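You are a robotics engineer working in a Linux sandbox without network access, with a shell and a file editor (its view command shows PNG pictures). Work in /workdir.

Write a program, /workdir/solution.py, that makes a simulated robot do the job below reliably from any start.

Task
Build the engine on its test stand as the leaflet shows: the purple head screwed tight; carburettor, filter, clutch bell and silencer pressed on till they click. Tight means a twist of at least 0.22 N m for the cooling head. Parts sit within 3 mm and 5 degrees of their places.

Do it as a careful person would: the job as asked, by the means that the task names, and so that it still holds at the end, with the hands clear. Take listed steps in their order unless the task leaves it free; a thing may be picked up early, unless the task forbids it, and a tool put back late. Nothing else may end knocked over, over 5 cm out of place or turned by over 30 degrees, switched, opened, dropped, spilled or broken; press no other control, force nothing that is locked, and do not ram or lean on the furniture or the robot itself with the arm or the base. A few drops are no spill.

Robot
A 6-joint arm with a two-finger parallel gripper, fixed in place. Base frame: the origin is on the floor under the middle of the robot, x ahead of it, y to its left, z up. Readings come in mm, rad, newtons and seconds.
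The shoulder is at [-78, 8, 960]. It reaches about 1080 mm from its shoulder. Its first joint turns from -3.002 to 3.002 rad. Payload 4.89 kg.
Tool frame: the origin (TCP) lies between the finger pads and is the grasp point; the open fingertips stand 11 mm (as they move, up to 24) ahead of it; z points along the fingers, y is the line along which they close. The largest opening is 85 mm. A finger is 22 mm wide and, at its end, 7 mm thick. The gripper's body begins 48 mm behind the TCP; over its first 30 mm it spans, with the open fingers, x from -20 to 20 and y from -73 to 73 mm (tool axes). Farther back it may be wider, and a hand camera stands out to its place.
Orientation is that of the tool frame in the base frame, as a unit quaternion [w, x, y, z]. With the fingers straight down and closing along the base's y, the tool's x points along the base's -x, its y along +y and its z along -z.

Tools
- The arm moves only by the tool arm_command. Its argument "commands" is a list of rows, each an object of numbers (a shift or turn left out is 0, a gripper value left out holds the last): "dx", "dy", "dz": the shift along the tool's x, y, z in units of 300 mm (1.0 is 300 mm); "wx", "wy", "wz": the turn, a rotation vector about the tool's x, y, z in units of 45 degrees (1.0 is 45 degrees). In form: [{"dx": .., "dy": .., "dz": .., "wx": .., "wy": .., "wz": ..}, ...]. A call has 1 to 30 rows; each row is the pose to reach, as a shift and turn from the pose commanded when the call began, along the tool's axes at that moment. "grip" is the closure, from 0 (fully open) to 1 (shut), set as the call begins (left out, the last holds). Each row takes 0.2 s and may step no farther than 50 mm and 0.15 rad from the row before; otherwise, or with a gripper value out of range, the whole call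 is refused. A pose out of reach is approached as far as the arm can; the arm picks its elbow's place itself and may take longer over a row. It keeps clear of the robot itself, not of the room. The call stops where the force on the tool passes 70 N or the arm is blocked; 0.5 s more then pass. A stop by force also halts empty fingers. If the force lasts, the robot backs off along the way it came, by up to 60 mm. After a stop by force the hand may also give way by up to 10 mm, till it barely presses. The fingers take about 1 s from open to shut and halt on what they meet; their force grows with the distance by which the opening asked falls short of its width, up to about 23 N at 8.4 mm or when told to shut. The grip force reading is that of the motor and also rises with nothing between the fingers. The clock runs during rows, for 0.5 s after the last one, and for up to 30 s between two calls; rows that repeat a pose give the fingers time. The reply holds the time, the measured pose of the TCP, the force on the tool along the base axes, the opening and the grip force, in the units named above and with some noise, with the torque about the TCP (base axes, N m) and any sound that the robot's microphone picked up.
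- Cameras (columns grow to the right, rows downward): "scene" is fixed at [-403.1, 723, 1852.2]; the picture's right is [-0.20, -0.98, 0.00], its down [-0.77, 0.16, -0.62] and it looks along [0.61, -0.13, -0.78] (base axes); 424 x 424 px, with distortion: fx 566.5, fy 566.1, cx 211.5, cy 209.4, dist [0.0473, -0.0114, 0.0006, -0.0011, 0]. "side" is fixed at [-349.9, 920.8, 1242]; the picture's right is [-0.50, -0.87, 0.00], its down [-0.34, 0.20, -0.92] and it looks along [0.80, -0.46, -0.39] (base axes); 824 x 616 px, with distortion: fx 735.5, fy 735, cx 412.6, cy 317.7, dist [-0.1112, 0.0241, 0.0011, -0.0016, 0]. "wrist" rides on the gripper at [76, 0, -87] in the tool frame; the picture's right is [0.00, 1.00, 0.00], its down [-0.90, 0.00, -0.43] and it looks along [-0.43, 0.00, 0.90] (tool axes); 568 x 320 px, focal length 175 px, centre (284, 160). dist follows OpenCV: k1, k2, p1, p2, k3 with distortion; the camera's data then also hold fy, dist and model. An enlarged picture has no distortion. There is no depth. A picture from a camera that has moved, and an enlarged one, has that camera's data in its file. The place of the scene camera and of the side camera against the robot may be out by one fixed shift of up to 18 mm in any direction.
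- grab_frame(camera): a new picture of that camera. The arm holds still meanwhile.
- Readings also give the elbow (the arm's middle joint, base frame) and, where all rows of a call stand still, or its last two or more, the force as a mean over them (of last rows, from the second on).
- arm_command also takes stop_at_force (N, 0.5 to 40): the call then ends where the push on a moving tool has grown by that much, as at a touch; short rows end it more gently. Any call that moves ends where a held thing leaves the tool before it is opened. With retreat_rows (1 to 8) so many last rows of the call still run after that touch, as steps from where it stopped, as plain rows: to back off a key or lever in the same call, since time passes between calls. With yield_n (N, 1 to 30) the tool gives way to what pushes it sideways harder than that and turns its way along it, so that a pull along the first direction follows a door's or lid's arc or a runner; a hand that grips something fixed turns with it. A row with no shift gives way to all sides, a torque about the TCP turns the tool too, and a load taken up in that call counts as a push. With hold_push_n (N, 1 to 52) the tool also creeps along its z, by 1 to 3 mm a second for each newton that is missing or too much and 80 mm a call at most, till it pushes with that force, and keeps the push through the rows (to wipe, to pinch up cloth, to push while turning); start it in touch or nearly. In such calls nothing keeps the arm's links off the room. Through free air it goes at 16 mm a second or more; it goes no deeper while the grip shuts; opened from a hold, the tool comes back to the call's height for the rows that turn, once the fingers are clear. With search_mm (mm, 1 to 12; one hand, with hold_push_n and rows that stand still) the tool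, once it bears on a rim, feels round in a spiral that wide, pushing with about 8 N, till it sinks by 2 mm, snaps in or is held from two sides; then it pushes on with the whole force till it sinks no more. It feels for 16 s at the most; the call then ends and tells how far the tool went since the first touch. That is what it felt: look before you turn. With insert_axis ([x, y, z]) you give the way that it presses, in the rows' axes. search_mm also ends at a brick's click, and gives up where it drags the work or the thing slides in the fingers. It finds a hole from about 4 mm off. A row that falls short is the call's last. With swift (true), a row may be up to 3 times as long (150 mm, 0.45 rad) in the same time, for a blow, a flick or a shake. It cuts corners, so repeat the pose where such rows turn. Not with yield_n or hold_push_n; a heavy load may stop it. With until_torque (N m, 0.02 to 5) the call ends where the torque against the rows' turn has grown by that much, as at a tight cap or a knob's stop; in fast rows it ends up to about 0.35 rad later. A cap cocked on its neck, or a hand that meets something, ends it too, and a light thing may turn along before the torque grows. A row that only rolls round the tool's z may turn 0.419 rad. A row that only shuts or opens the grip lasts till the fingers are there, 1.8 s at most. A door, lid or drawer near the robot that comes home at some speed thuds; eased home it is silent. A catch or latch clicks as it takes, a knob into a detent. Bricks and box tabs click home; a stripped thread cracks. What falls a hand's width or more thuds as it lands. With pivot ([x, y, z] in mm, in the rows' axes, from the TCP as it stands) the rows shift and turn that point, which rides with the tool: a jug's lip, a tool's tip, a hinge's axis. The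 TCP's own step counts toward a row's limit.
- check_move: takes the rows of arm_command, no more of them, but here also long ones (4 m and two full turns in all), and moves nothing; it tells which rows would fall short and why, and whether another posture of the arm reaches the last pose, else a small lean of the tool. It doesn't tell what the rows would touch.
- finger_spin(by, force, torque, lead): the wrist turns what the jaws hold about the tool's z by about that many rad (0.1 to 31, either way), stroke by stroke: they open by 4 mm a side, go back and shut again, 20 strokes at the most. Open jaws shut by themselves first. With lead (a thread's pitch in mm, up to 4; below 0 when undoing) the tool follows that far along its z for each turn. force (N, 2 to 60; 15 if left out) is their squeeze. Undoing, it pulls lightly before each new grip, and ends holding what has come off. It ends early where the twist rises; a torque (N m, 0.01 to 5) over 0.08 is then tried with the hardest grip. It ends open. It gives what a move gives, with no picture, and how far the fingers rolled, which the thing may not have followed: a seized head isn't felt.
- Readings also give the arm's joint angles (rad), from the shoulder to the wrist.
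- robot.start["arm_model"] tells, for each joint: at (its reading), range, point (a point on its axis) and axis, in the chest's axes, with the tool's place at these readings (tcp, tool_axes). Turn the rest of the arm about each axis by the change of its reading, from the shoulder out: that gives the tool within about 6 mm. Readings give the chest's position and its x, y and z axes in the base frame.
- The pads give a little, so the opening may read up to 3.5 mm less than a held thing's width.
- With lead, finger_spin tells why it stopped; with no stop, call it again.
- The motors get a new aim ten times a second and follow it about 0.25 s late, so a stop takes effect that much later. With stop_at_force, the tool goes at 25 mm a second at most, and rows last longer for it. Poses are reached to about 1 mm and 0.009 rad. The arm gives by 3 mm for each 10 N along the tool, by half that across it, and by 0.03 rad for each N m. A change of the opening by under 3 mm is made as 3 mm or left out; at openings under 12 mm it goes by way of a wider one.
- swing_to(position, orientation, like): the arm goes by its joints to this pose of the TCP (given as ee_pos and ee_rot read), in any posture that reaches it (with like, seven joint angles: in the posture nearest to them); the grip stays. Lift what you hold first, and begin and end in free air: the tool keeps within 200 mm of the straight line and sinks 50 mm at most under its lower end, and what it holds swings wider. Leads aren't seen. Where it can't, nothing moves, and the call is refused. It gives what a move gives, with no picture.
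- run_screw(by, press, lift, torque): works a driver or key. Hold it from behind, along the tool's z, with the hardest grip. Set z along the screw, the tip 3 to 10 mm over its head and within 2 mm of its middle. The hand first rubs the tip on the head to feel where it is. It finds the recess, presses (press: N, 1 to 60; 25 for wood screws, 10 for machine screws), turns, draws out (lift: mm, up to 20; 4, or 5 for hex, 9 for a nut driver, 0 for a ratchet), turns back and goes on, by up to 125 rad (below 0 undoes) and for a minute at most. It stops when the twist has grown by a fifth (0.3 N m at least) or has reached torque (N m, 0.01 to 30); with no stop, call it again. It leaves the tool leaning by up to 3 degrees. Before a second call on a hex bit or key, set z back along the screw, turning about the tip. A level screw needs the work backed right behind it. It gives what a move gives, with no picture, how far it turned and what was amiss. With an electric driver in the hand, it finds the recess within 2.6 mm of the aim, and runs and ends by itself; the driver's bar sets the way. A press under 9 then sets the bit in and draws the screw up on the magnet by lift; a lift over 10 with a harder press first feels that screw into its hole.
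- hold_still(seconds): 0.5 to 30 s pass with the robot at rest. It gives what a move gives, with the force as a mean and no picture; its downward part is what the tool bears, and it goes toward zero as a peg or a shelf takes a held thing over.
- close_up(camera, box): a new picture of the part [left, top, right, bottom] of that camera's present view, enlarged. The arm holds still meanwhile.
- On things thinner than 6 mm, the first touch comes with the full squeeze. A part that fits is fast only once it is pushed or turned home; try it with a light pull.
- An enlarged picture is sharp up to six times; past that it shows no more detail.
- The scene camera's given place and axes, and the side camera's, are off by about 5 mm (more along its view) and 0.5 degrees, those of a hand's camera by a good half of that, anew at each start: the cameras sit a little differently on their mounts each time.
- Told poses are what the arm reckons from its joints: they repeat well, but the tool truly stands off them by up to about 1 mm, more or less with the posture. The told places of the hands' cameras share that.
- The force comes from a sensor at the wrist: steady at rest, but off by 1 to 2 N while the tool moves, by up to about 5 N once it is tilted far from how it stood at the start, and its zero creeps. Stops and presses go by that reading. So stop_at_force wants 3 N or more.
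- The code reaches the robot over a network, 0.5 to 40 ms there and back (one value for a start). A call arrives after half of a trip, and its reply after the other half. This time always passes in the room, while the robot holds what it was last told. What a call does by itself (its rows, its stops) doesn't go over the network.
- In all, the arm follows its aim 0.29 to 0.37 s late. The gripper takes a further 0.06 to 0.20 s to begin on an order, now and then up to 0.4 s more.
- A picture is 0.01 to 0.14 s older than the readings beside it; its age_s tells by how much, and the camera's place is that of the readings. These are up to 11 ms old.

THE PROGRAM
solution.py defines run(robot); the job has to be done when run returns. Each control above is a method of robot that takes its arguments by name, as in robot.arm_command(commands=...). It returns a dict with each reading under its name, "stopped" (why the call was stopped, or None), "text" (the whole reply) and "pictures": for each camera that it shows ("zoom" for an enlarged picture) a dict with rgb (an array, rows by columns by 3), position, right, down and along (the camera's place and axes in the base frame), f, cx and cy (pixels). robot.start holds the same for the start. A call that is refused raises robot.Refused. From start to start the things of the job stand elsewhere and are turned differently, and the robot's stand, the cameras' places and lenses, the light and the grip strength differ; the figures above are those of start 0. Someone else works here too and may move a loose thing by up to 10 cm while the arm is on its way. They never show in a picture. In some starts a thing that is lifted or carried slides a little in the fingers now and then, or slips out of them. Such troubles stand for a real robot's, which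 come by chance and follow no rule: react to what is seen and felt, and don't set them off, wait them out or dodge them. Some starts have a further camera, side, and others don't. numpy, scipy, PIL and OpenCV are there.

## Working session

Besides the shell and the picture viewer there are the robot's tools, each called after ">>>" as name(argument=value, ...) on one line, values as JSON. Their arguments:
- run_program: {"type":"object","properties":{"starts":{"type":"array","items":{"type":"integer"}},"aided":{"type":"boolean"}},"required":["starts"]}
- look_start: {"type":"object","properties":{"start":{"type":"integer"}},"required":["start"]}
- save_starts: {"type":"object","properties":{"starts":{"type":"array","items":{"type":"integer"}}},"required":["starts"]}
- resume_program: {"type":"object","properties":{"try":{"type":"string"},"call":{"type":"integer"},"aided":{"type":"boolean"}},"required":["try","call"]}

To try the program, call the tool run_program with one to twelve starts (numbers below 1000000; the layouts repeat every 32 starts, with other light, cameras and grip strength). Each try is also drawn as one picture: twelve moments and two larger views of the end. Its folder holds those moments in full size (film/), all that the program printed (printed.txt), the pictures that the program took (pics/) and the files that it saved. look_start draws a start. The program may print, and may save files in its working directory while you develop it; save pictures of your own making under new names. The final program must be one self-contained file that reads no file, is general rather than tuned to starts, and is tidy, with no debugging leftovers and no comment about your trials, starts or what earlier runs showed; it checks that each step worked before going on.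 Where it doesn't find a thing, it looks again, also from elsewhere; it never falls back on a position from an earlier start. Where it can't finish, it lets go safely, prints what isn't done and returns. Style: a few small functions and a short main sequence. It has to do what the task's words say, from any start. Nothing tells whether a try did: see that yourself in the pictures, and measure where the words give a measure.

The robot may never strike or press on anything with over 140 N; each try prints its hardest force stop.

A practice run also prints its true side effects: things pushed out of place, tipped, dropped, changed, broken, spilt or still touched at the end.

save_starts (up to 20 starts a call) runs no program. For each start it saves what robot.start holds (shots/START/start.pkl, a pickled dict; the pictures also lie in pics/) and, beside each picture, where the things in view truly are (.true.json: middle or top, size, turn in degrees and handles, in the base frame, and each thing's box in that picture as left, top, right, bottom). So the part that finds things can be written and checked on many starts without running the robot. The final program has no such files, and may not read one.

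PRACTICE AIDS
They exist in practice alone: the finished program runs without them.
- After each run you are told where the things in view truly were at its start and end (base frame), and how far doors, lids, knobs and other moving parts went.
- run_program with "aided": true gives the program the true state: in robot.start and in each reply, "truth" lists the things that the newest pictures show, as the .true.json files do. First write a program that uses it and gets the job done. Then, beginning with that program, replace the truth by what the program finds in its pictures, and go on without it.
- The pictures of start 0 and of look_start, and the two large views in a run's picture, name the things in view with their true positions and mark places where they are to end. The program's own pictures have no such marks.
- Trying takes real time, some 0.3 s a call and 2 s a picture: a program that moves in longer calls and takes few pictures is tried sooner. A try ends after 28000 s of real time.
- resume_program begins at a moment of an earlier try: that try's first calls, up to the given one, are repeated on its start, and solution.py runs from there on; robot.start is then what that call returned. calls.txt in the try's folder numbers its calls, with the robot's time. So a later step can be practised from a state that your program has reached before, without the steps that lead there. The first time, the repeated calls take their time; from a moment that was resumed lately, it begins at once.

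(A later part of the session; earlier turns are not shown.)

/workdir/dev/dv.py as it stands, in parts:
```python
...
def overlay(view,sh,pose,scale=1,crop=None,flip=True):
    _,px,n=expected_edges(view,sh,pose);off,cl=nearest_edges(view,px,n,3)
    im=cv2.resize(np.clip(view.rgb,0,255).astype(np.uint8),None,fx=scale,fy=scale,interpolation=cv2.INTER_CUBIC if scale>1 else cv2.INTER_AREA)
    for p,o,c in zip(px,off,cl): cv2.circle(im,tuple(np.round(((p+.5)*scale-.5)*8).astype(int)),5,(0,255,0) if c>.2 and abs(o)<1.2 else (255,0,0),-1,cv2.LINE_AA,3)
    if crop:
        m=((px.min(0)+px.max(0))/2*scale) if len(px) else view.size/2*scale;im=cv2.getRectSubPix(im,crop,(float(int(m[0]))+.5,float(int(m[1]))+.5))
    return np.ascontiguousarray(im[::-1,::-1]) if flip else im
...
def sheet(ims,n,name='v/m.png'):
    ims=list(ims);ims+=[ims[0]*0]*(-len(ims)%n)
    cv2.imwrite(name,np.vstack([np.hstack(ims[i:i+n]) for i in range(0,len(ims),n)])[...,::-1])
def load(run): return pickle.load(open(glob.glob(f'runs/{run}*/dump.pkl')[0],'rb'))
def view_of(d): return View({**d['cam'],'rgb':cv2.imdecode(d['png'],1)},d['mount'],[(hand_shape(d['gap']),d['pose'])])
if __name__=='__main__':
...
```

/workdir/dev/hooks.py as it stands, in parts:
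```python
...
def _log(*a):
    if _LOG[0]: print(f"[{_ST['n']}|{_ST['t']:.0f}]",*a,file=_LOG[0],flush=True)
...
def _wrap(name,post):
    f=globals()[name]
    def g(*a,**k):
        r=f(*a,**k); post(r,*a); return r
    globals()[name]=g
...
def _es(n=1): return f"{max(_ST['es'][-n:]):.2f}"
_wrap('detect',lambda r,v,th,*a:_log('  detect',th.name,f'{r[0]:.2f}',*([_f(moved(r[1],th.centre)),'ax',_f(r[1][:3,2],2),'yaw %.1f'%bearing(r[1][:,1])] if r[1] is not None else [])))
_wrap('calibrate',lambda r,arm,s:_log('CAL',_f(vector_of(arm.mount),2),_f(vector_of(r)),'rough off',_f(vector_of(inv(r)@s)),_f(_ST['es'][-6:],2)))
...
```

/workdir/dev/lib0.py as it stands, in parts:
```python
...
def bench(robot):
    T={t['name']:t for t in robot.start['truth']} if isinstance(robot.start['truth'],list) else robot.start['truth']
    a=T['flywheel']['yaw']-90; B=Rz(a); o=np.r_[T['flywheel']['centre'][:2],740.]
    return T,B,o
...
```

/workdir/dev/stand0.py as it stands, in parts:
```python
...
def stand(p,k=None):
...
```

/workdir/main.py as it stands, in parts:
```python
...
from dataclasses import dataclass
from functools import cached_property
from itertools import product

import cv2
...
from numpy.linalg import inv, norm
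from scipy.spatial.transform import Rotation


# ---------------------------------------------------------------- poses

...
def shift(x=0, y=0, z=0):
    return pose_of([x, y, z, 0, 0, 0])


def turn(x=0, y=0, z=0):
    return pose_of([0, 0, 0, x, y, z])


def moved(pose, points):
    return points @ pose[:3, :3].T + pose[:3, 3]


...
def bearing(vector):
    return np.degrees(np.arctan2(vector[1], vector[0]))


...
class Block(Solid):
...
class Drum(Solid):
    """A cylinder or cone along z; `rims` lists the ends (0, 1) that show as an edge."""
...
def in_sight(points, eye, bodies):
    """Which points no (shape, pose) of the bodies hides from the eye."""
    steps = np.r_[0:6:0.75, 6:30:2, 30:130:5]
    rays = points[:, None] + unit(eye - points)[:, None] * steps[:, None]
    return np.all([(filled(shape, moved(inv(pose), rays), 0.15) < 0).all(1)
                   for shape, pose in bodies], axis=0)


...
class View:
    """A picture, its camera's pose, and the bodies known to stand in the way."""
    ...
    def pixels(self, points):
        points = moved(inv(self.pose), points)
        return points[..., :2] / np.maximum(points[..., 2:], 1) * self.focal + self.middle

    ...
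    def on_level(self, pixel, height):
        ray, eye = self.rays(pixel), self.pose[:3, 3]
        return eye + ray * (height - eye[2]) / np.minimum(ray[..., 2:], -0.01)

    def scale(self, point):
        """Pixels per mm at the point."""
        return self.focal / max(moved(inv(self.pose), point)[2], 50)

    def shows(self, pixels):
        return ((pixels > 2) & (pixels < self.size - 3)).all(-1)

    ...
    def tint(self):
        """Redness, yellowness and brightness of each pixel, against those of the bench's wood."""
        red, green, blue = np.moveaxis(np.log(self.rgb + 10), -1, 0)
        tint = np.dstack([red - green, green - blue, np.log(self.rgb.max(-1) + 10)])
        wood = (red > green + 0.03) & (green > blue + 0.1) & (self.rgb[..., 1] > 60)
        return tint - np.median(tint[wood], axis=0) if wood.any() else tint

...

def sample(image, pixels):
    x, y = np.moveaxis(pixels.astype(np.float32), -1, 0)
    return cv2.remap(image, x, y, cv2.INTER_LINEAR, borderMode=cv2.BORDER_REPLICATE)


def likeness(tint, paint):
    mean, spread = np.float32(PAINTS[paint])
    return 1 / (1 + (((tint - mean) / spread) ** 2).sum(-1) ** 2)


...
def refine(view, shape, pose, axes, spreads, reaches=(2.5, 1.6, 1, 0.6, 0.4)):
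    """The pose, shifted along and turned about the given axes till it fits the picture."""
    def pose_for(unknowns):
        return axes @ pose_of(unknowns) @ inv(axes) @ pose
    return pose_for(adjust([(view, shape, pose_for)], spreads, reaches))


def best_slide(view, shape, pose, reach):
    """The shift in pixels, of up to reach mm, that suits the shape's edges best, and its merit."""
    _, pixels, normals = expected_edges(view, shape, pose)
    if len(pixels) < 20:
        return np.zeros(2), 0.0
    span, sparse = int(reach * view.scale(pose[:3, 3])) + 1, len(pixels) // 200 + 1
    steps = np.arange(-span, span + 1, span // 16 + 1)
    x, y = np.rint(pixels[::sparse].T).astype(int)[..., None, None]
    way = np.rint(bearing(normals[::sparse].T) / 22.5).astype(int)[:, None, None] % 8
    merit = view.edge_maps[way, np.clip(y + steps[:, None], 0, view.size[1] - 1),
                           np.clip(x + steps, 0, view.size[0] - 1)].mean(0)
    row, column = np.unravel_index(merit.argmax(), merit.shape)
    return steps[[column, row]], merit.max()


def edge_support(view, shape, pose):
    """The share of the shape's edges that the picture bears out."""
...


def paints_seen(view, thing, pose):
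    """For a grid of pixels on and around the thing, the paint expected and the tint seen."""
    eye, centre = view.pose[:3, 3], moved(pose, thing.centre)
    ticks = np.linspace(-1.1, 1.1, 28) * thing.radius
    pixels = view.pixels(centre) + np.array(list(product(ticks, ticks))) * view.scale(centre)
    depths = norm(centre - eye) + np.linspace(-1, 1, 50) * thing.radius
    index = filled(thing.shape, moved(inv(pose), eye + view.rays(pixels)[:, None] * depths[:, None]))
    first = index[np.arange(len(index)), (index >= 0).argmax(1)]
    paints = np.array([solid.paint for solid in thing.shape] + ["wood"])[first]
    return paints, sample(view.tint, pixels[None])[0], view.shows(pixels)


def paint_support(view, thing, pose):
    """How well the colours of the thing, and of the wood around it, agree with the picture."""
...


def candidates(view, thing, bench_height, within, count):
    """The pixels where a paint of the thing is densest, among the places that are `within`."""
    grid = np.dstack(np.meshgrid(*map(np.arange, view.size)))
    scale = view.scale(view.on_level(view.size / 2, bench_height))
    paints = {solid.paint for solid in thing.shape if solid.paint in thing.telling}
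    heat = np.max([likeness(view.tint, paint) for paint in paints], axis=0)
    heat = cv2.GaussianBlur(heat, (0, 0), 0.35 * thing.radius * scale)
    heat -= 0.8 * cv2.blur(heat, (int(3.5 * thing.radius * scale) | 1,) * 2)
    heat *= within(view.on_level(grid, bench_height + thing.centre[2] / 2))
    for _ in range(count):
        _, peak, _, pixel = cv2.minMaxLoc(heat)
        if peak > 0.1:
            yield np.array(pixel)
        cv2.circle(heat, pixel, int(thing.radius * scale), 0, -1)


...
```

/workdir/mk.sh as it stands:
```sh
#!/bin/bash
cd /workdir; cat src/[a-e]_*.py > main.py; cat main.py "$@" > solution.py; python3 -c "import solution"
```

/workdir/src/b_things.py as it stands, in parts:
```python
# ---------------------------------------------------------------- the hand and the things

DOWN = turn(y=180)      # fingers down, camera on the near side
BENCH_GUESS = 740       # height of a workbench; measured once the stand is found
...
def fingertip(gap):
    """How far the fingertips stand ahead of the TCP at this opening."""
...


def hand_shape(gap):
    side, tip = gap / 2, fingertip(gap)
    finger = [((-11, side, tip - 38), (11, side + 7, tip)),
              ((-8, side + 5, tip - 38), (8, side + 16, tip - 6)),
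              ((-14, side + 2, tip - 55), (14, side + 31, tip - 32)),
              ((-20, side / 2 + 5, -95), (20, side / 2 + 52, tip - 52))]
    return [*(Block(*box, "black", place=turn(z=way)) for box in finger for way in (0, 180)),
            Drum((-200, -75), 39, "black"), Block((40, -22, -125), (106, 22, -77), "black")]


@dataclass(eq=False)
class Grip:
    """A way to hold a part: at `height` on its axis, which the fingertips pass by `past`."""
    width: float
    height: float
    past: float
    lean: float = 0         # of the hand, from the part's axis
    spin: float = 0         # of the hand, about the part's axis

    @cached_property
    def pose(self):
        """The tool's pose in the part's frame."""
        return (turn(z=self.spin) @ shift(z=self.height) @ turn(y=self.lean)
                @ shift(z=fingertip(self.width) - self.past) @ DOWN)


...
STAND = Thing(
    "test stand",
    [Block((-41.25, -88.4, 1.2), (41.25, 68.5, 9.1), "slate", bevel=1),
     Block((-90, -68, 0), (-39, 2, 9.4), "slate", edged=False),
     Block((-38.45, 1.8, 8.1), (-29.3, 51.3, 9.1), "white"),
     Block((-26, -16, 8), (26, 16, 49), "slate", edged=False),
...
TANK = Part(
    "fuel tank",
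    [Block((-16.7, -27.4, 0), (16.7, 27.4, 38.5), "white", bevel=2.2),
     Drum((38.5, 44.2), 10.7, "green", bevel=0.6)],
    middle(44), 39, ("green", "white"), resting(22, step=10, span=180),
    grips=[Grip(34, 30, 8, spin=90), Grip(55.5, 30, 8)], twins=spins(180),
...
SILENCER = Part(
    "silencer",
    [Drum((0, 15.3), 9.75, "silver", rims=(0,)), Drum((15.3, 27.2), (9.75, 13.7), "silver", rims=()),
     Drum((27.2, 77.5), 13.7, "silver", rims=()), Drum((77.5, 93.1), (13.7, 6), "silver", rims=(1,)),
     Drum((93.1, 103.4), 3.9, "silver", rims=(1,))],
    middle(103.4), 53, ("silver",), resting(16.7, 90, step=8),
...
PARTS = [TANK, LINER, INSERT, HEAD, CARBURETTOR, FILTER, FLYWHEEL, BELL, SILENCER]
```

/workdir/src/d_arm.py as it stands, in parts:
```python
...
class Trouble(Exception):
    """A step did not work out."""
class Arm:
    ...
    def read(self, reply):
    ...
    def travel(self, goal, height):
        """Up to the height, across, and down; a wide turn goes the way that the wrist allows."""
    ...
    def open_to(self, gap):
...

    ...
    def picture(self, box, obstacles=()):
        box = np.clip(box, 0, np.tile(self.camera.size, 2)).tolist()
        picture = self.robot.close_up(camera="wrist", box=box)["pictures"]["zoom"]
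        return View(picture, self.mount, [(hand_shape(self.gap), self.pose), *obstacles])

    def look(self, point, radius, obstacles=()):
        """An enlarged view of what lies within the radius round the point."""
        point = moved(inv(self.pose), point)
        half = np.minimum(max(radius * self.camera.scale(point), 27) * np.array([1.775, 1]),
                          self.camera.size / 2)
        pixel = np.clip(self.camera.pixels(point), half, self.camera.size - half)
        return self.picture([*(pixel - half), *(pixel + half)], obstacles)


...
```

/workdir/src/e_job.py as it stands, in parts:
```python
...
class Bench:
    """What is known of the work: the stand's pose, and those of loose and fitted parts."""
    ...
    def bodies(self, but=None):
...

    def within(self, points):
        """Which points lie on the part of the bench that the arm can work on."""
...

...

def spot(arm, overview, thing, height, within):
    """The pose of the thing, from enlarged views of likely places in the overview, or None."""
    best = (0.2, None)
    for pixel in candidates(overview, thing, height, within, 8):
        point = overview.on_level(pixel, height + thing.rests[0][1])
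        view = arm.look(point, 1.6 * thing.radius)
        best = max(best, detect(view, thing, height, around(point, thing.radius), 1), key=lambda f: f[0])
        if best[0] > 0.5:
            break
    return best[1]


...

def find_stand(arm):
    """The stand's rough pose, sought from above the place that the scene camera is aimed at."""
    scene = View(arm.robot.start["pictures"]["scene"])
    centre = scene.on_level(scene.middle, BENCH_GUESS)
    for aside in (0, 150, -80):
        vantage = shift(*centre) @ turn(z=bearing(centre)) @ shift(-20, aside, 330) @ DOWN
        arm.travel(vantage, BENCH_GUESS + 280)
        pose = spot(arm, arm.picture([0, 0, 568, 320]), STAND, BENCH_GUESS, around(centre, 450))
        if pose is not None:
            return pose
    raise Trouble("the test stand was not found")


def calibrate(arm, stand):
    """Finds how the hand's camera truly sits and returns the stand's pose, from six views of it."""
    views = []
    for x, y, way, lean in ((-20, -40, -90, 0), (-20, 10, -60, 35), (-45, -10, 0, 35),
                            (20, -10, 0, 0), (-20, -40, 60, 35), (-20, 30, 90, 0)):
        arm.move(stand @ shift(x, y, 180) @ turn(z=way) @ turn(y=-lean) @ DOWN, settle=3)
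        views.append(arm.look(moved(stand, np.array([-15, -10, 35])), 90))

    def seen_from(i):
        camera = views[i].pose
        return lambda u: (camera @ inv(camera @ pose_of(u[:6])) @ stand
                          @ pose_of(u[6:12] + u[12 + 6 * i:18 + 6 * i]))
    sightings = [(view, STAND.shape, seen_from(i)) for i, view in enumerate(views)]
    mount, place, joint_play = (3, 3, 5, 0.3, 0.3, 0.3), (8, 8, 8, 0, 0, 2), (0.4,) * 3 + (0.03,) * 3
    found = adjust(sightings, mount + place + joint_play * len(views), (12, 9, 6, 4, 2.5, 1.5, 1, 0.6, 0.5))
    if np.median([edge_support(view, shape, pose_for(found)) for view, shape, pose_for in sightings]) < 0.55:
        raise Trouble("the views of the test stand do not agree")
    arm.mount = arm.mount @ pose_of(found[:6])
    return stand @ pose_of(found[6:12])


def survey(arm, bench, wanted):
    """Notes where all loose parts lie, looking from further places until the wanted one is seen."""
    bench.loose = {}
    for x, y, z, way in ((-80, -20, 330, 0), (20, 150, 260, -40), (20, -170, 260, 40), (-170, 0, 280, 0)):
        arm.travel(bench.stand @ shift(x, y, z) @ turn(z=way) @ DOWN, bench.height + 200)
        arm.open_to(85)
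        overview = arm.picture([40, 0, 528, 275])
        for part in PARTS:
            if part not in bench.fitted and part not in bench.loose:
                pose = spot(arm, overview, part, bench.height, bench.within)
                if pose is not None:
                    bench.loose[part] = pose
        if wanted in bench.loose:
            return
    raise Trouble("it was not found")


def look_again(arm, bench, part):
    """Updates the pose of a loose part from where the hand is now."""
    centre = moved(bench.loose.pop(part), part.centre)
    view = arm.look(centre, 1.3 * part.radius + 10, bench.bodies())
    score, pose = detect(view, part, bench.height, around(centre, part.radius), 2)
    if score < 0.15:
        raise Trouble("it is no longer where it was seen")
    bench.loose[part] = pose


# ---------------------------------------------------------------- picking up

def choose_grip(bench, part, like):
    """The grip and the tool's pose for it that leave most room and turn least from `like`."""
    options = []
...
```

View /workdir/v/m.png

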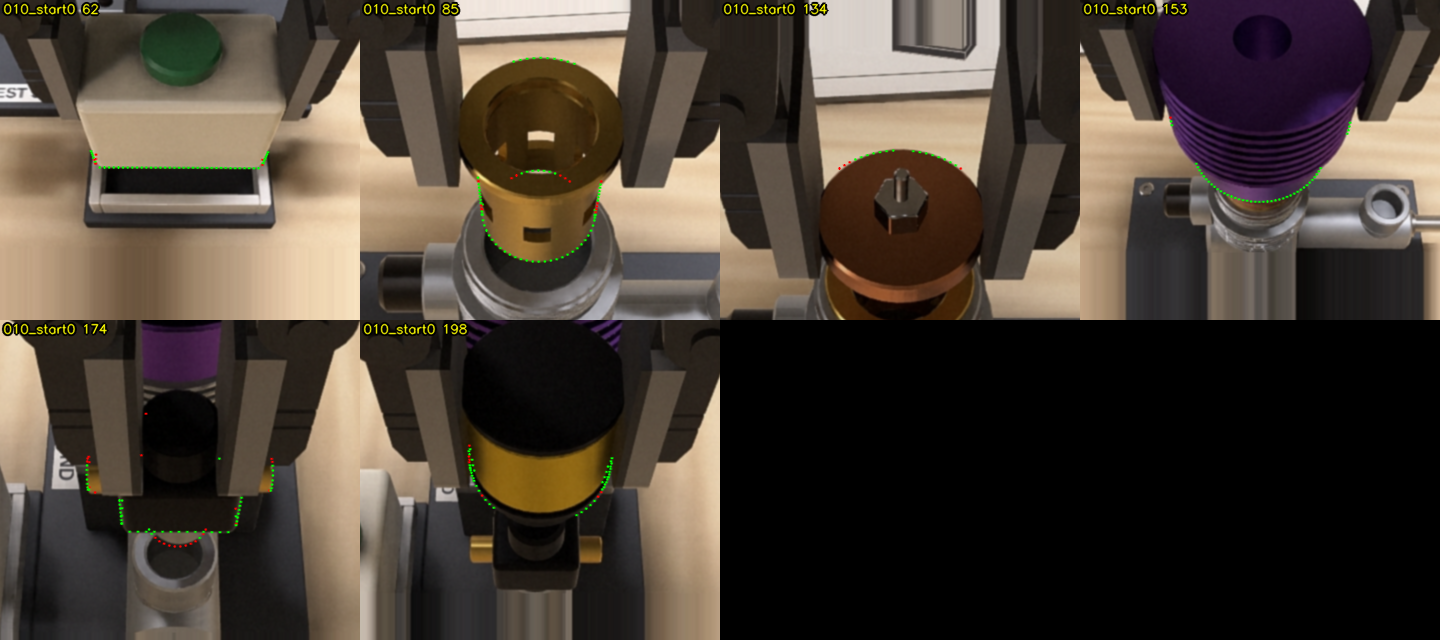

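View /workdir/runs/010_start0/film.png

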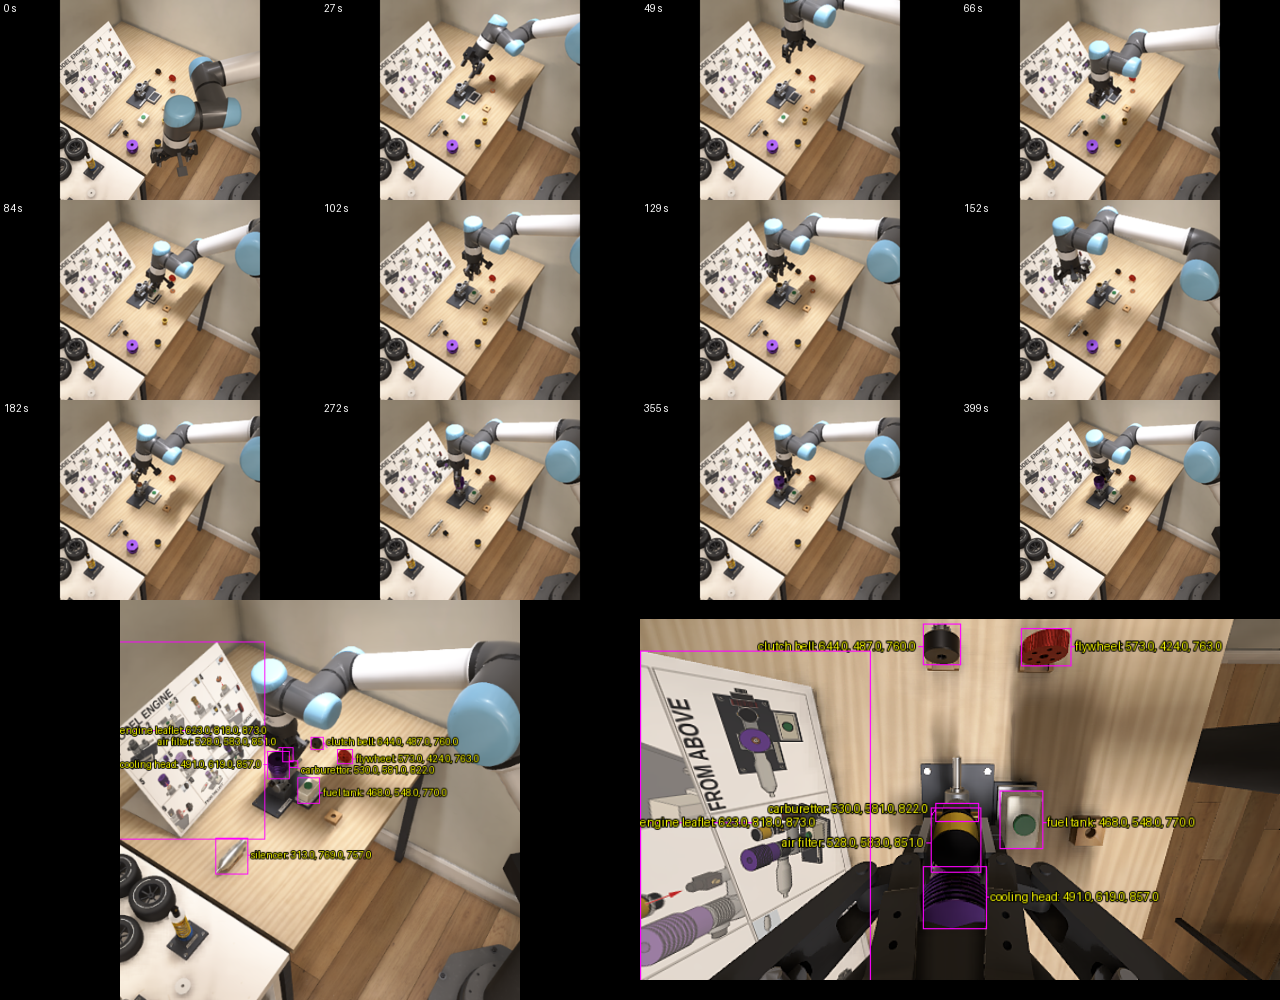

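```bash
cd /workdir && export OMP_NUM_THREADS=1 && cat > dev/ov.py <<'EOF'
import sys;sys.path.insert(0,'.')
from main import *
import pickle
_,C,_=pickle.load(open('dev/cal3.pkl','rb'))
ims=[]
for s in (0,1,4,5,18,25):
    S=pickle.load(open(f'runs/009_start{s}/shots.pkl','rb'))
    v=View(S['full'],C[s][0]);st=C[s][1]
    g=np.dstack([*np.meshgrid(np.arange(220,-330,-2.5),np.arange(340,-470,-2.5),indexing='ij')]);g=np.dstack([g,g[...,0]*0+15])
    px=v.pixels(moved(st,g));t=sample(v.tint,px)
    ims.append(np.hstack([sample(v.rgb,px),np.dstack([likeness(t,'wood')*255]*3),np.clip(np.dstack([t[...,0]*400+128,t[...,1]*400+128,t[...,1]*400+128]),0,255)]))
    for k in ('full','ov00','ov01','ov10','ov11','tank','sile','bell','inse'):
        v=View(S[k]);red, green, blue = np.moveaxis(np.log(v.rgb + 10), -1, 0)
        wood = (red > green + 0.03) & (green > blue + 0.1) & (v.rgb[..., 1] > 60)
        print(k,np.median((red-green)[wood]).round(2),np.median((green-blue)[wood]).round(2),int(np.median(v.rgb[...,0][wood])),end=' | ')
    print()
cv2.imwrite('v/m.png',np.vstack(ims)[...,::-1])
EOF
python3 dev/ov.py
```

```text
full 0.13 0.19 194 | ov00 0.15 0.2 194 | ov01 0.13 0.18 214 | ov10 0.15 0.19 180 | ov11 0.15 0.19 200 | tank 0.14 0.19 195 | sile 0.16 0.22 142 | bell 0.13 0.18 221 | inse 0.14 0.19 218 | 
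full 0.16 0.26 150 | ov00 0.17 0.27 145 | ov01 0.15 0.26 145 | ov10 0.15 0.24 150 | ov11 0.15 0.25 146 | tank 0.15 0.25 150 | sile 0.15 0.25 160 | bell 0.15 0.25 168 | inse 0.17 0.27 150 | 
full 0.14 0.22 159 | ov00 0.16 0.26 133 | ov01 0.14 0.23 162 | ov10 0.15 0.24 153 | ov11 0.15 0.24 162 | tank 0.15 0.23 155 | sile 0.17 0.28 119 | bell 0.14 0.23 161 | inse 0.15 0.24 159 | 
full 0.22 0.28 160 | ov00 0.24 0.3 152 | ov01 0.21 0.29 172 | ov10 0.21 0.26 179 | ov11 0.21 0.28 191 | tank 0.22 0.28 164 | sile 0.22 0.29 172 | bell 0.21 0.28 166 | inse 0.23 0.28 177 | 
full 0.13 0.25 148 | ov00 0.14 0.28 146 | ov01 0.13 0.26 141 | ov10 0.14 0.26 151 | ov11 0.14 0.26 141 | tank 0.13 0.26 143 | sile 0.16 0.27 139 | bell 0.13 0.25 147 | inse 0.15 0.27 145 | 
full 0.16 0.26 173 | ov00 0.18 0.3 150 | ov01 0.17 0.29 168 | ov10 0.18 0.3 154 | ov11 0.18 0.29 151 | tank 0.17 0.29 165 | sile 0.19 0.3 127 | bell 0.17 0.29 164 | inse 0.19 0.3 155 | [ WARN:0@1.068] global loadsave.cpp:1063 imwrite_ Unsupported depth image for selected encoder is fallbacked to CV_8U.
```

View /workdir/v/m.png

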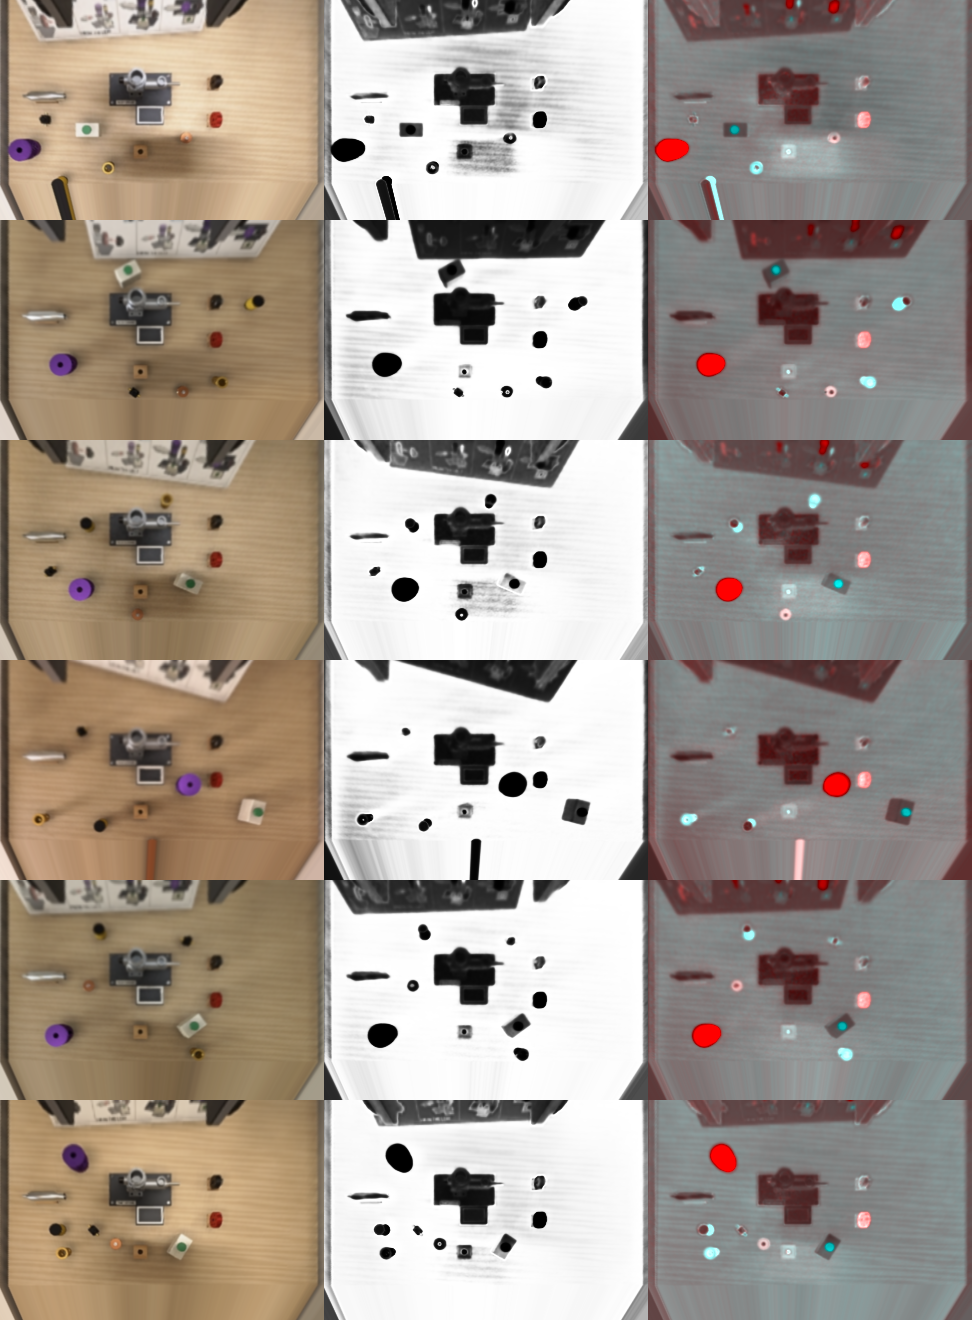

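```bash
cd /workdir && export OMP_NUM_THREADS=1 && python3 - <<'EOF'
import re
def sub(f,a,b):
    s=open(f).read(); assert s.count(a)==1,(f,a,s.count(a)); open(f,'w').write(s.replace(a,b))
def cut(f,a,z,b):
    s=open(f).read(); i=s.index(a); j=s.index(z,i) if z else len(s); open(f,'w').write(s[:i]+b+s[j:])
open('dev/ed.py','w').write('''def sub(f,a,b):
    f=F.get(f,f);s=open(f).read(); assert s.count(a)==1,(f,a,s.count(a)); open(f,'w').write(s.replace(a,b))
def cut(f,a,z,b):
    f=F.get(f,f);s=open(f).read(); i=s.index(a); j=s.index(z,i+1) if z else len(s); open(f,'w').write(s[:i]+b+s[j:])
F=dict(a='src/a_geom.py',b='src/b_things.py',c='src/c_vision.py',d='src/d_arm.py',e='src/e_job.py',h='dev/hooks.py')
''')
exec(open('dev/ed.py').read())
cut('b','def hand_shape','@dataclass','''def finger_shape(gap):
    side, tip = gap / 2, fingertip(gap)
    finger = [((-11, side, tip - 38), (11, side + 7, tip)),
              ((-8, side + 5, tip - 38), (8, side + 16, tip - 6)),
              ((-14, side + 2, tip - 55), (14, side + 31, tip - 32)),
              ((-20, side / 2 + 5, -95), (20, side / 2 + 52, tip - 52))]
    return [Block(*box, "black", place=turn(z=way)) for box in finger for way in (0, 180)]


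def hand_shape(gap):
    body, camera = Drum((-200, -75), 39, "black"), Block((40, -22, -125), (106, 22, -77), "black")
    return [*finger_shape(gap), body, camera]


''')
sub('d','(hand_shape(self.gap), self.pose)','(finger_shape(self.gap), self.pose)')
sub('dev/dv.py','hand_shape','finger_shape')
cut('c','def candidates',None,'''def islands(view, centre, width):
    """Points, level with the centre, where something narrower than `width` lies on the wood."""
    cell = 2.5
    ticks = np.arange(-520, 520, cell)
    points = centre + np.stack(np.broadcast_arrays(ticks, ticks[:, None], 0), axis=-1)
    pixels = view.pixels(points)
    foreign = 1 - likeness(sample(view.tint, pixels), "wood") * view.shows(pixels)
    disc = cv2.getStructuringElement(cv2.MORPH_ELLIPSE, (int(width / cell) | 1,) * 2)
    large = cv2.morphologyEx(np.uint8(cv2.blur(foreign, (9, 9)) > 0.45), cv2.MORPH_OPEN, disc)
    heat = cv2.GaussianBlur(foreign * (1 - cv2.dilate(large, None, iterations=2)), (0, 0), width / cell / 12)
    while heat.max() > 0.45:
        column, row = cv2.minMaxLoc(heat)[3]
        yield points[row, column]
        cv2.circle(heat, (column, row), int(0.45 * width / cell), 0, -1)


def densest_paint(view, thing, point):
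    """The pixel near the point where the thing's telling paints are densest, and how dense."""
    reach = thing.radius * view.scale(point)
    heat = np.max([likeness(view.tint[::4, ::4], paint) for paint in thing.telling], axis=0)
    near = cv2.circle(np.zeros_like(heat), np.int32(view.pixels(point) / 4), int(reach / 4), 1, -1)
    _, density, _, pixel = cv2.minMaxLoc(cv2.GaussianBlur(heat, (0, 0), 0.35 * reach / 4) * near)
    return 4 * np.array(pixel), density


def detect(view, thing, point, bench_height):
    """The likeliest pose of the thing at rest on the bench near the point, as (score, pose)."""
    pixel, density = densest_paint(view, thing, point)
    trials, found = [], [(0.0, None)]
    for attitude, height in thing.rests if density > 0.2 else ():
        def resting(at):
            return shift(*view.on_level(at, bench_height + height)) @ attitude @ shift(*-thing.centre)
        slide, merit = best_slide(view, thing.shape, resting(pixel), 0.6 * thing.radius)
        trials.append((merit, resting(pixel + slide)))
    for _, pose in sorted(trials, key=first, reverse=True)[:4]:
        pose = refine(view, thing.shape, pose, shift(*moved(pose, thing.centre)),
                      (5, 5, 0, 0, 0, 10), thing.radius * np.array([0.12, 0.08, 0.05, 0.03, 0.02]))
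        found.append((edge_support(view, thing.shape, pose) * paint_support(view, thing, pose), pose))
    return max(found, key=first)


''')
sub('c','    first = index[np.arange','    nearest = index[np.arange')
sub('c','+ ["wood"])[first]','+ ["wood"])[nearest]')
sub('a','from itertools import product\n','from itertools import islice, product\nfrom operator import itemgetter\n')
sub('a','import Rotation\n','import Rotation\n\nfirst = itemgetter(0)\n')
cut('e','def spot(','def calibrate','''def find_stand(arm):
    """The stand's rough pose, sought from above the place that the scene camera is aimed at."""
    scene = View(arm.robot.start["pictures"]["scene"])
    centre = scene.on_level(scene.middle, BENCH_GUESS + 10)
    for aside in (0, 150, -80):
        arm.travel(shift(*centre) @ turn(z=bearing(centre)) @ shift(-40, aside, 320) @ DOWN, centre[2] + 280)
        for point in islice(islands(arm.overview(), centre, 170), 5):
            score, pose = detect(arm.look(point, 160), STAND, point, BENCH_GUESS)
            if score > 0.4:
                return pose
    raise Trouble("the test stand was not found")


''')
cut('e','def survey(','# ------','''def survey(arm, bench, wanted):
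    """Notes where the loose parts lie, looking from further places until the wanted one is seen."""
    bench.loose = {}
    scores = {part: 0.25 for part in PARTS if part not in bench.fitted}
    for x, y, z, way in ((-140, -20, 330, 0), (-60, 150, 280, -40), (-60, -170, 280, 40), (-220, 0, 280, 0)):
        arm.travel(bench.stand @ shift(x, y, z) @ turn(z=way) @ DOWN, bench.height + 200)
        arm.open_to(85)
        overview = arm.overview()
        for point in islands(overview, moved(bench.stand, np.array([0, -50, 15])), 75):
            if bench.within(point) and in_sight(point[None], overview.pose[:3, 3], bench.bodies()):
                view = arm.look(point, 70, bench.bodies())
                score, pose, part = max(((*detect(view, part, point, bench.height), part) for part in scores),
                                        key=first)
                if score > scores[part]:
                    scores[part], bench.loose[part] = score, pose
        if scores[wanted] > 0.35:
            break
    if wanted not in bench.loose:
        raise Trouble("it was not found")


def look_again(arm, bench, part):
    """Updates the pose of a loose part from where the hand is now."""
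    centre = moved(bench.loose.pop(part), part.centre)
    score, pose = detect(arm.look(centre, 1.3 * part.radius + 10, bench.bodies()), part, centre, bench.height)
    if score < 0.2:
        raise Trouble("it is no longer where it was seen")
    bench.loose[part] = pose


''')
sub('d','    def look(self','''    def overview(self):
        return self.picture([40, 0, 528, 275])

    def look(self''')
sub('h',"_wrap('detect',lambda r,v,th,*a:_log(","_wrap('detect',lambda r,v,th,*a:r[0]>.17 and _log(")
EOF
./mk.sh dev/hooks.py; cat > dev/t.py <<'EOF'
import sys;sys.path.insert(0,'.')
from main import *
import pickle,time
np.set_printoptions(suppress=True,linewidth=200)
_,C,_=pickle.load(open('dev/cal3.pkl','rb'))
for s in (0,1,4,5,18,25):
    S=pickle.load(open(f'runs/009_start{s}/shots.pkl','rb'));b=Bench();b.stand=C[s][1]
    v=View(S['full']);t=time.time();pts=list(islice(islands(v,b.stand[:3,3]+[-100,-100,10],170),5));print(s,[moved(inv(b.stand),p)[:2].round() for p in pts],round(detect(v,STAND,pts[0],740)[0],2),round(time.time()-t,1))
    v=View(S['full'],C[s][0]);row=[]
    pts=[p for p in islands(v,moved(b.stand,np.array([0,-50,15])),75) if b.within(p) and in_sight(p[None],v.pose[:3,3],b.bodies())]
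    t=time.time()
    for P in PARTS:
        k=P.name.split()[-1][:4];c=np.array(S['truth'][k]['centre'])
        d=[norm(p-c) for p in pts];w=View(S[k],C[s][0])
        r=sorted([(detect(w,Q,pts[np.argmin(d)] if min(d)<40 else c,b.height)[0],Q.name.split()[-1][:4]) for Q in PARTS])[::-1]
        row.append(f"{k}:{min(d):.0f} {'' if r[0][1]==k else 'WRONG'}{r[0][0]:.2f} {r[1][1]} {r[1][0]:.2f}")
    print(len(pts),round(time.time()-t),*row,sep=' | ')
EOF
python3 dev/t.py
```

```text
0 [array([-150.,  285.]), array([-23., -37.]), array([-0., 35.]), array([265., 290.]), array([-156.,  -14.])] 0.18 5.3
22 | 8 | tank:11 WRONG0.08 tank 0.06 | line:6 0.63 sile 0.08 | inse:10 0.58 sile 0.13 | head:17 0.85 tank 0.14 | carb:4 0.73 sile 0.30 | filt:99 0.75 bell 0.21 | flyw:9 0.74 sile 0.15 | bell:6 0.51 sile 0.16 | sile:22 0.54 tank 0.09
1 [array([-25., -32.]), array([-147.,  193.]), array([-5., 41.]), array([304., 265.]), array([239., 228.])] 0.7 5.2
16 | 7 | tank:14 WRONG0.21 tank 0.09 | line:4 0.70 filt 0.10 | inse:9 0.73 sile 0.09 | head:18 0.87 tank 0.03 | carb:4 0.69 bell 0.30 | filt:5 0.72 bell 0.22 | flyw:9 0.77 sile 0.08 | bell:6 0.55 carb 0.15 | sile:10 0.67 tank 0.10
4 [array([-152.,  145.]), array([-23., -37.]), array([ 48., 417.]), array([ 0., 37.]), array([ 417., -535.])] 0.0 0.1
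20 | 6 | tank:10 0.56 sile 0.19 | line:6 0.73 sile 0.27 | inse:10 0.68 tank 0.06 | head:10 0.83 tank 0.03 | carb:3 0.72 bell 0.31 | filt:3 0.77 bell 0.19 | flyw:9 0.77 sile 0.18 | bell:6 0.52 carb 0.15 | sile:22 0.20 tank 0.06
5 [array([-23., -41.]), array([ -92., -134.]), array([-0., 32.]), array([327., 264.]), array([261., 227.])] 0.62 5.1
16 | 8 | tank:17 0.76 sile 0.19 | line:5 0.62 filt 0.11 | inse:93 0.68 sile 0.06 | head:14 0.80 sile 0.11 | carb:3 0.61 bell 0.29 | filt:3 0.70 bell 0.18 | flyw:9 0.73 head 0.14 | bell:5 0.47 carb 0.15 | sile:12 0.45 tank 0.07
18 [array([-170.,  202.]), array([-22., -40.]), array([ 383., -322.]), array([ 418., -405.]), array([ 47., 418.])] 0.0 0.1
19 | 9 | tank:11 0.51 sile 0.16 | line:3 0.64 sile 0.10 | inse:7 0.70 sile 0.12 | head:17 0.87 tank 0.03 | carb:3 0.68 bell 0.26 | filt:4 0.78 sile 0.18 | flyw:8 0.76 sile 0.12 | bell:5 0.51 carb 0.19 | sile:10 0.48 tank 0.07
25 [array([ 81., 149.]), array([-23., -37.]), array([ 7., 32.]), array([ -76., -203.]), array([-136., -119.])] 0.43 5.6
19 | 9 | tank:9 0.54 bell 0.21 | line:5 0.72 filt 0.10 | inse:6 0.67 sile 0.08 | head:18 0.85 sile 0.05 | carb:4 0.69 bell 0.32 | filt:3 0.74 bell 0.19 | flyw:9 0.74 carb 0.09 | bell:8 0.59 filt 0.15 | sile:17 0.58 tank 0.07
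```

```bash
cd /workdir && export OMP_NUM_THREADS=1 && python3 - <<'EOF'
exec(open('dev/ed.py').read())
cut('c','''    @cached_property
    def edge_maps''','def sample','''    @lru_cache(maxsize=6)
    def edge_maps(self, leeway):
        """How clearly an edge runs near each pixel, for eight directions of its normal."""
        image = np.log(self.rgb + 25)
        across, down = (cv2.Sobel(image, -1, *order) / 8 for order in ((1, 0), (0, 1)))
        whole = np.sqrt((across ** 2 + down ** 2).sum(-1)) + 1e-6
        maps = np.float32([(norm(across * np.cos(a) + down * np.sin(a), axis=-1) / whole) ** 6
                           * np.clip(whole / 0.05 - 0.25, 0, 1) for a in np.arange(8) * np.pi / 8])
        return np.array([cv2.GaussianBlur(cv2.dilate(m, np.ones((leeway, leeway))), (0, 0), 0.5 + leeway / 2)
                         for m in maps])


''')
cut('c','    span, sparse =','    row, column','''    span, sparse = int(reach * view.scale(pose[:3, 3])) + 1, len(pixels) // 150 + 1
    stride = span // 18 + 1
    steps = np.arange(-span, span + 1, stride)
    x, y = np.rint(pixels[::sparse].T).astype(int)[..., None, None]
    way = np.rint(bearing(normals[::sparse].T) / 22.5).astype(int)[:, None, None] % 8
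    merit = view.edge_maps(stride | 1)[way, np.clip(y + steps[:, None], 0, view.size[1] - 1),
                                       np.clip(x + steps, 0, view.size[0] - 1)].mean(0)
''')
sub('a','import cached_property','import cached_property, lru_cache')
sub('c','0.6 * thing.radius)','0.8 * thing.radius)')
sub('e','170), 5)','170), 6)')
EOF
./mk.sh dev/hooks.py; sed -i 's/detect(v,STAND,pts\[0\],740)/detect(v,STAND,min(pts,key=lambda p:norm(p-b.stand[:3,3])),740)/; s/print(s,\[moved.*pts\],/print(s,/' dev/t.py; python3 dev/t.py
```

```text
0 0.79 5.2
22 | 9 | tank:11 0.06 sile 0.05 | line:6 0.64 sile 0.11 | inse:10 0.58 sile 0.08 | head:17 0.85 tank 0.34 | carb:4 0.73 sile 0.30 | filt:99 0.75 bell 0.22 | flyw:9 0.74 sile 0.13 | bell:6 0.51 carb 0.16 | sile:22 0.54 tank 0.10
1 0.73 5.2
16 | 9 | tank:14 WRONG0.24 tank 0.09 | line:4 0.70 filt 0.10 | inse:9 0.74 sile 0.05 | head:18 0.86 tank 0.03 | carb:4 0.69 bell 0.30 | filt:5 0.71 bell 0.23 | flyw:9 0.77 sile 0.06 | bell:6 0.55 carb 0.19 | sile:10 0.66 tank 0.10
4 0.79 5.5
20 | 9 | tank:10 0.56 sile 0.13 | line:6 0.74 carb 0.17 | inse:10 0.68 tank 0.05 | head:10 0.83 tank 0.03 | carb:3 0.72 bell 0.28 | filt:3 0.77 bell 0.20 | flyw:9 0.77 tank 0.03 | bell:6 0.53 carb 0.22 | sile:22 0.17 tank 0.05
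5 0.62 5.4
16 | 10 | tank:17 0.75 sile 0.15 | line:5 0.62 filt 0.10 | inse:93 0.68 tank 0.05 | head:14 0.80 sile 0.15 | carb:3 0.61 bell 0.31 | filt:3 0.70 bell 0.20 | flyw:9 0.73 head 0.17 | bell:5 0.47 carb 0.14 | sile:12 0.45 tank 0.08
18 0.69 5.6
19 | 9 | tank:11 0.50 sile 0.19 | line:3 0.64 filt 0.10 | inse:7 0.70 sile 0.08 | head:17 0.86 tank 0.03 | carb:3 0.68 bell 0.29 | filt:4 0.78 bell 0.24 | flyw:8 0.76 sile 0.04 | bell:5 0.51 carb 0.18 | sile:10 0.48 tank 0.08
25 0.8 5.4
19 | 9 | tank:9 0.55 bell 0.20 | line:5 0.72 filt 0.11 | inse:6 0.67 tank 0.06 | head:18 0.84 sile 0.05 | carb:4 0.69 bell 0.32 | filt:3 0.74 bell 0.20 | flyw:9 0.74 carb 0.06 | bell:8 0.59 carb 0.17 | sile:17 0.58 tank 0.09
```

```bash
cd /workdir && export OMP_NUM_THREADS=1 && cat > dev/u.py <<'EOF'
from dv import *
_,C,_=pickle.load(open('dev/cal3.pkl','rb'));ims=[]
for s,P in ((0,TANK),(1,TANK),(4,SILENCER)):
    S=pickle.load(open(f'runs/009_start{s}/shots.pkl','rb'));k=P.name.split()[-1][:4];c=np.array(S['truth'][k]['centre'])
    w=View(S[k],C[s][0]);sc,p=detect(w,P,c,740);print(sc,densest_paint(w,P,c),w.pixels(c),edge_support(w,P.shape,p),paint_support(w,P,p))
    ims+=[overlay(w,P.shape,p,1,flip=False),np.uint8(np.dstack([likeness(w.tint,P.telling[-1]),likeness(w.tint,'wood'),likeness(w.tint,'wood')])*255)]
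sheet(ims,2)
EOF
python3 dev/u.py
```

```text
0.04137330359216476 (array([216,  64]), 0.45771482586860657) [274.44593873 161.12333021] 0.19441576 0.2128083800890101
0.09165251458430765 (array([284, 272]), 0.8912928700447083) [285.76263763 158.3787092 ] 0.7419355 0.12353164881136074
0.16128115712091828 (array([256, 300]), 0.48149049282073975) [288.14266032 162.26536656] 0.24636781 0.654635667334464
```

View /workdir/v/m.png

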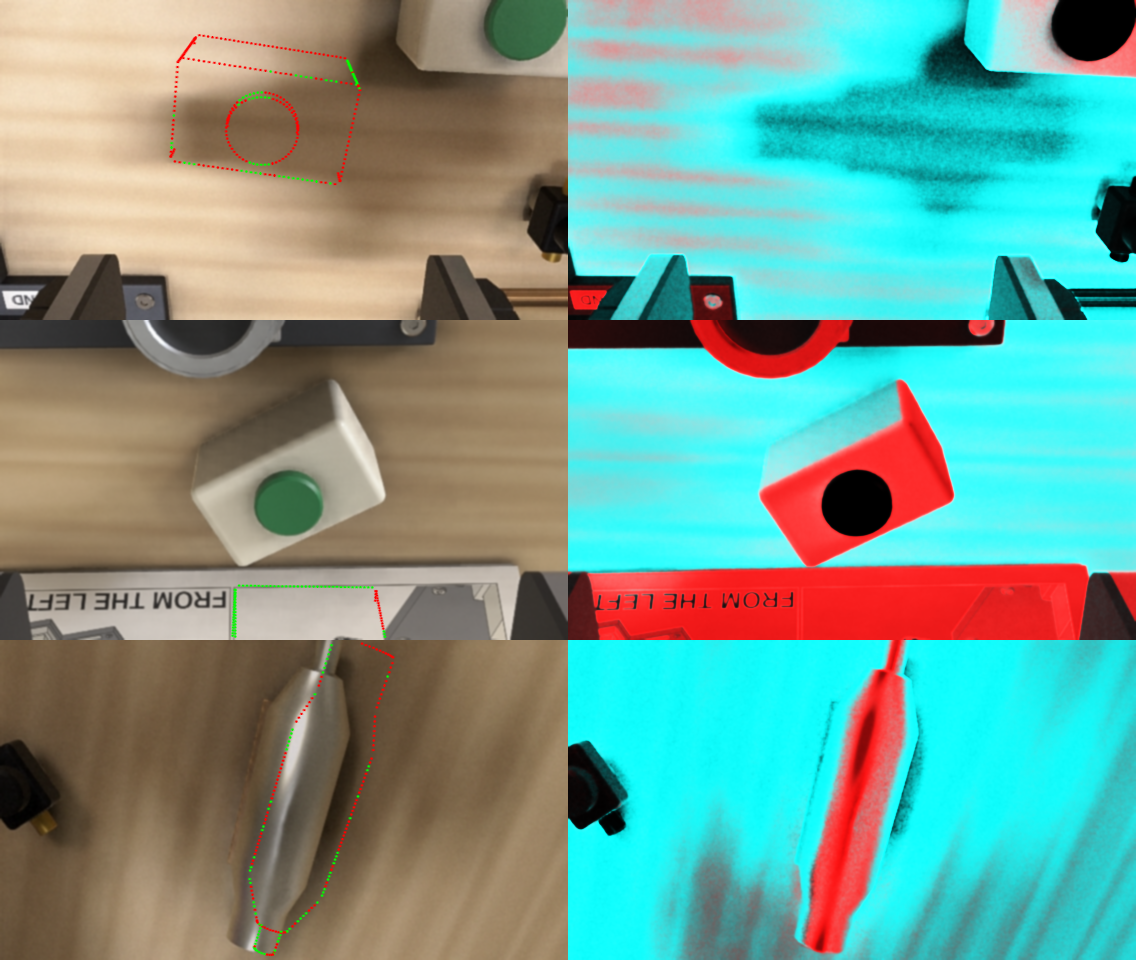

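```bash
cd /workdir && export OMP_NUM_THREADS=1 && python3 - <<'EOF'
exec(open('dev/ed.py').read())
cut('c','def densest_paint','        def resting','''def shows_paint(view, thing, point):
    """Whether there is a patch of one of the thing's telling paints near the point."""
    ticks = np.linspace(-0.7, 0.7, 24) * thing.radius * view.scale(point)
    tint = sample(view.tint, view.pixels(point) + np.dstack(np.meshgrid(ticks, ticks)))
    return any(np.mean(likeness(tint, paint) > 0.45) > 0.04 for paint in thing.telling)


def detect(view, thing, point, bench_height):
    """The likeliest pose of the thing at rest on the bench near the point, as (score, pose)."""
    pixel, trials, found = view.pixels(point), [], [(0.0, None)]
    for attitude, height in thing.rests if shows_paint(view, thing, point) else ():
''')
EOF
./mk.sh dev/hooks.py; python3 dev/t.py | grep '|'
```

```text
22 | 6 | tank:11 0.00 sile 0.00 | line:6 0.63 filt 0.10 | inse:10 0.58 tank 0.00 | head:17 0.85 tank 0.04 | carb:4 0.73 bell 0.28 | filt:99 0.75 bell 0.21 | flyw:9 0.74 tank 0.04 | bell:6 0.49 carb 0.17 | sile:22 0.54 tank 0.10
16 | 6 | tank:14 0.63 sile 0.21 | line:4 0.70 filt 0.08 | inse:9 0.74 tank 0.04 | head:18 0.87 tank 0.00 | carb:4 0.69 bell 0.29 | filt:5 0.71 bell 0.23 | flyw:9 0.76 tank 0.03 | bell:6 0.55 carb 0.17 | sile:10 0.67 tank 0.07
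20 | 6 | tank:10 0.57 sile 0.19 | line:6 0.73 filt 0.09 | inse:10 0.67 tank 0.05 | head:10 0.83 tank 0.00 | carb:3 0.71 bell 0.28 | filt:3 0.77 bell 0.21 | flyw:9 0.77 tank 0.04 | bell:6 0.53 carb 0.18 | sile:22 0.48 tank 0.10
16 | 6 | tank:17 0.76 sile 0.13 | line:5 0.62 filt 0.10 | inse:93 0.68 tank 0.00 | head:14 0.79 tank 0.00 | carb:3 0.62 bell 0.31 | filt:3 0.70 bell 0.23 | flyw:9 0.73 tank 0.05 | bell:5 0.48 carb 0.15 | sile:12 0.44 tank 0.09
19 | 6 | tank:11 0.51 sile 0.19 | line:3 0.64 filt 0.10 | inse:7 0.71 tank 0.06 | head:17 0.86 tank 0.00 | carb:3 0.69 bell 0.27 | filt:4 0.78 bell 0.24 | flyw:8 0.76 tank 0.03 | bell:5 0.50 carb 0.19 | sile:10 0.48 tank 0.07
19 | 7 | tank:9 0.56 sile 0.12 | line:5 0.72 filt 0.11 | inse:6 0.67 tank 0.04 | head:18 0.84 tank 0.03 | carb:4 0.70 bell 0.30 | filt:3 0.74 bell 0.20 | flyw:9 0.74 tank 0.04 | bell:8 0.61 carb 0.17 | sile:17 0.58 tank 0.08
```

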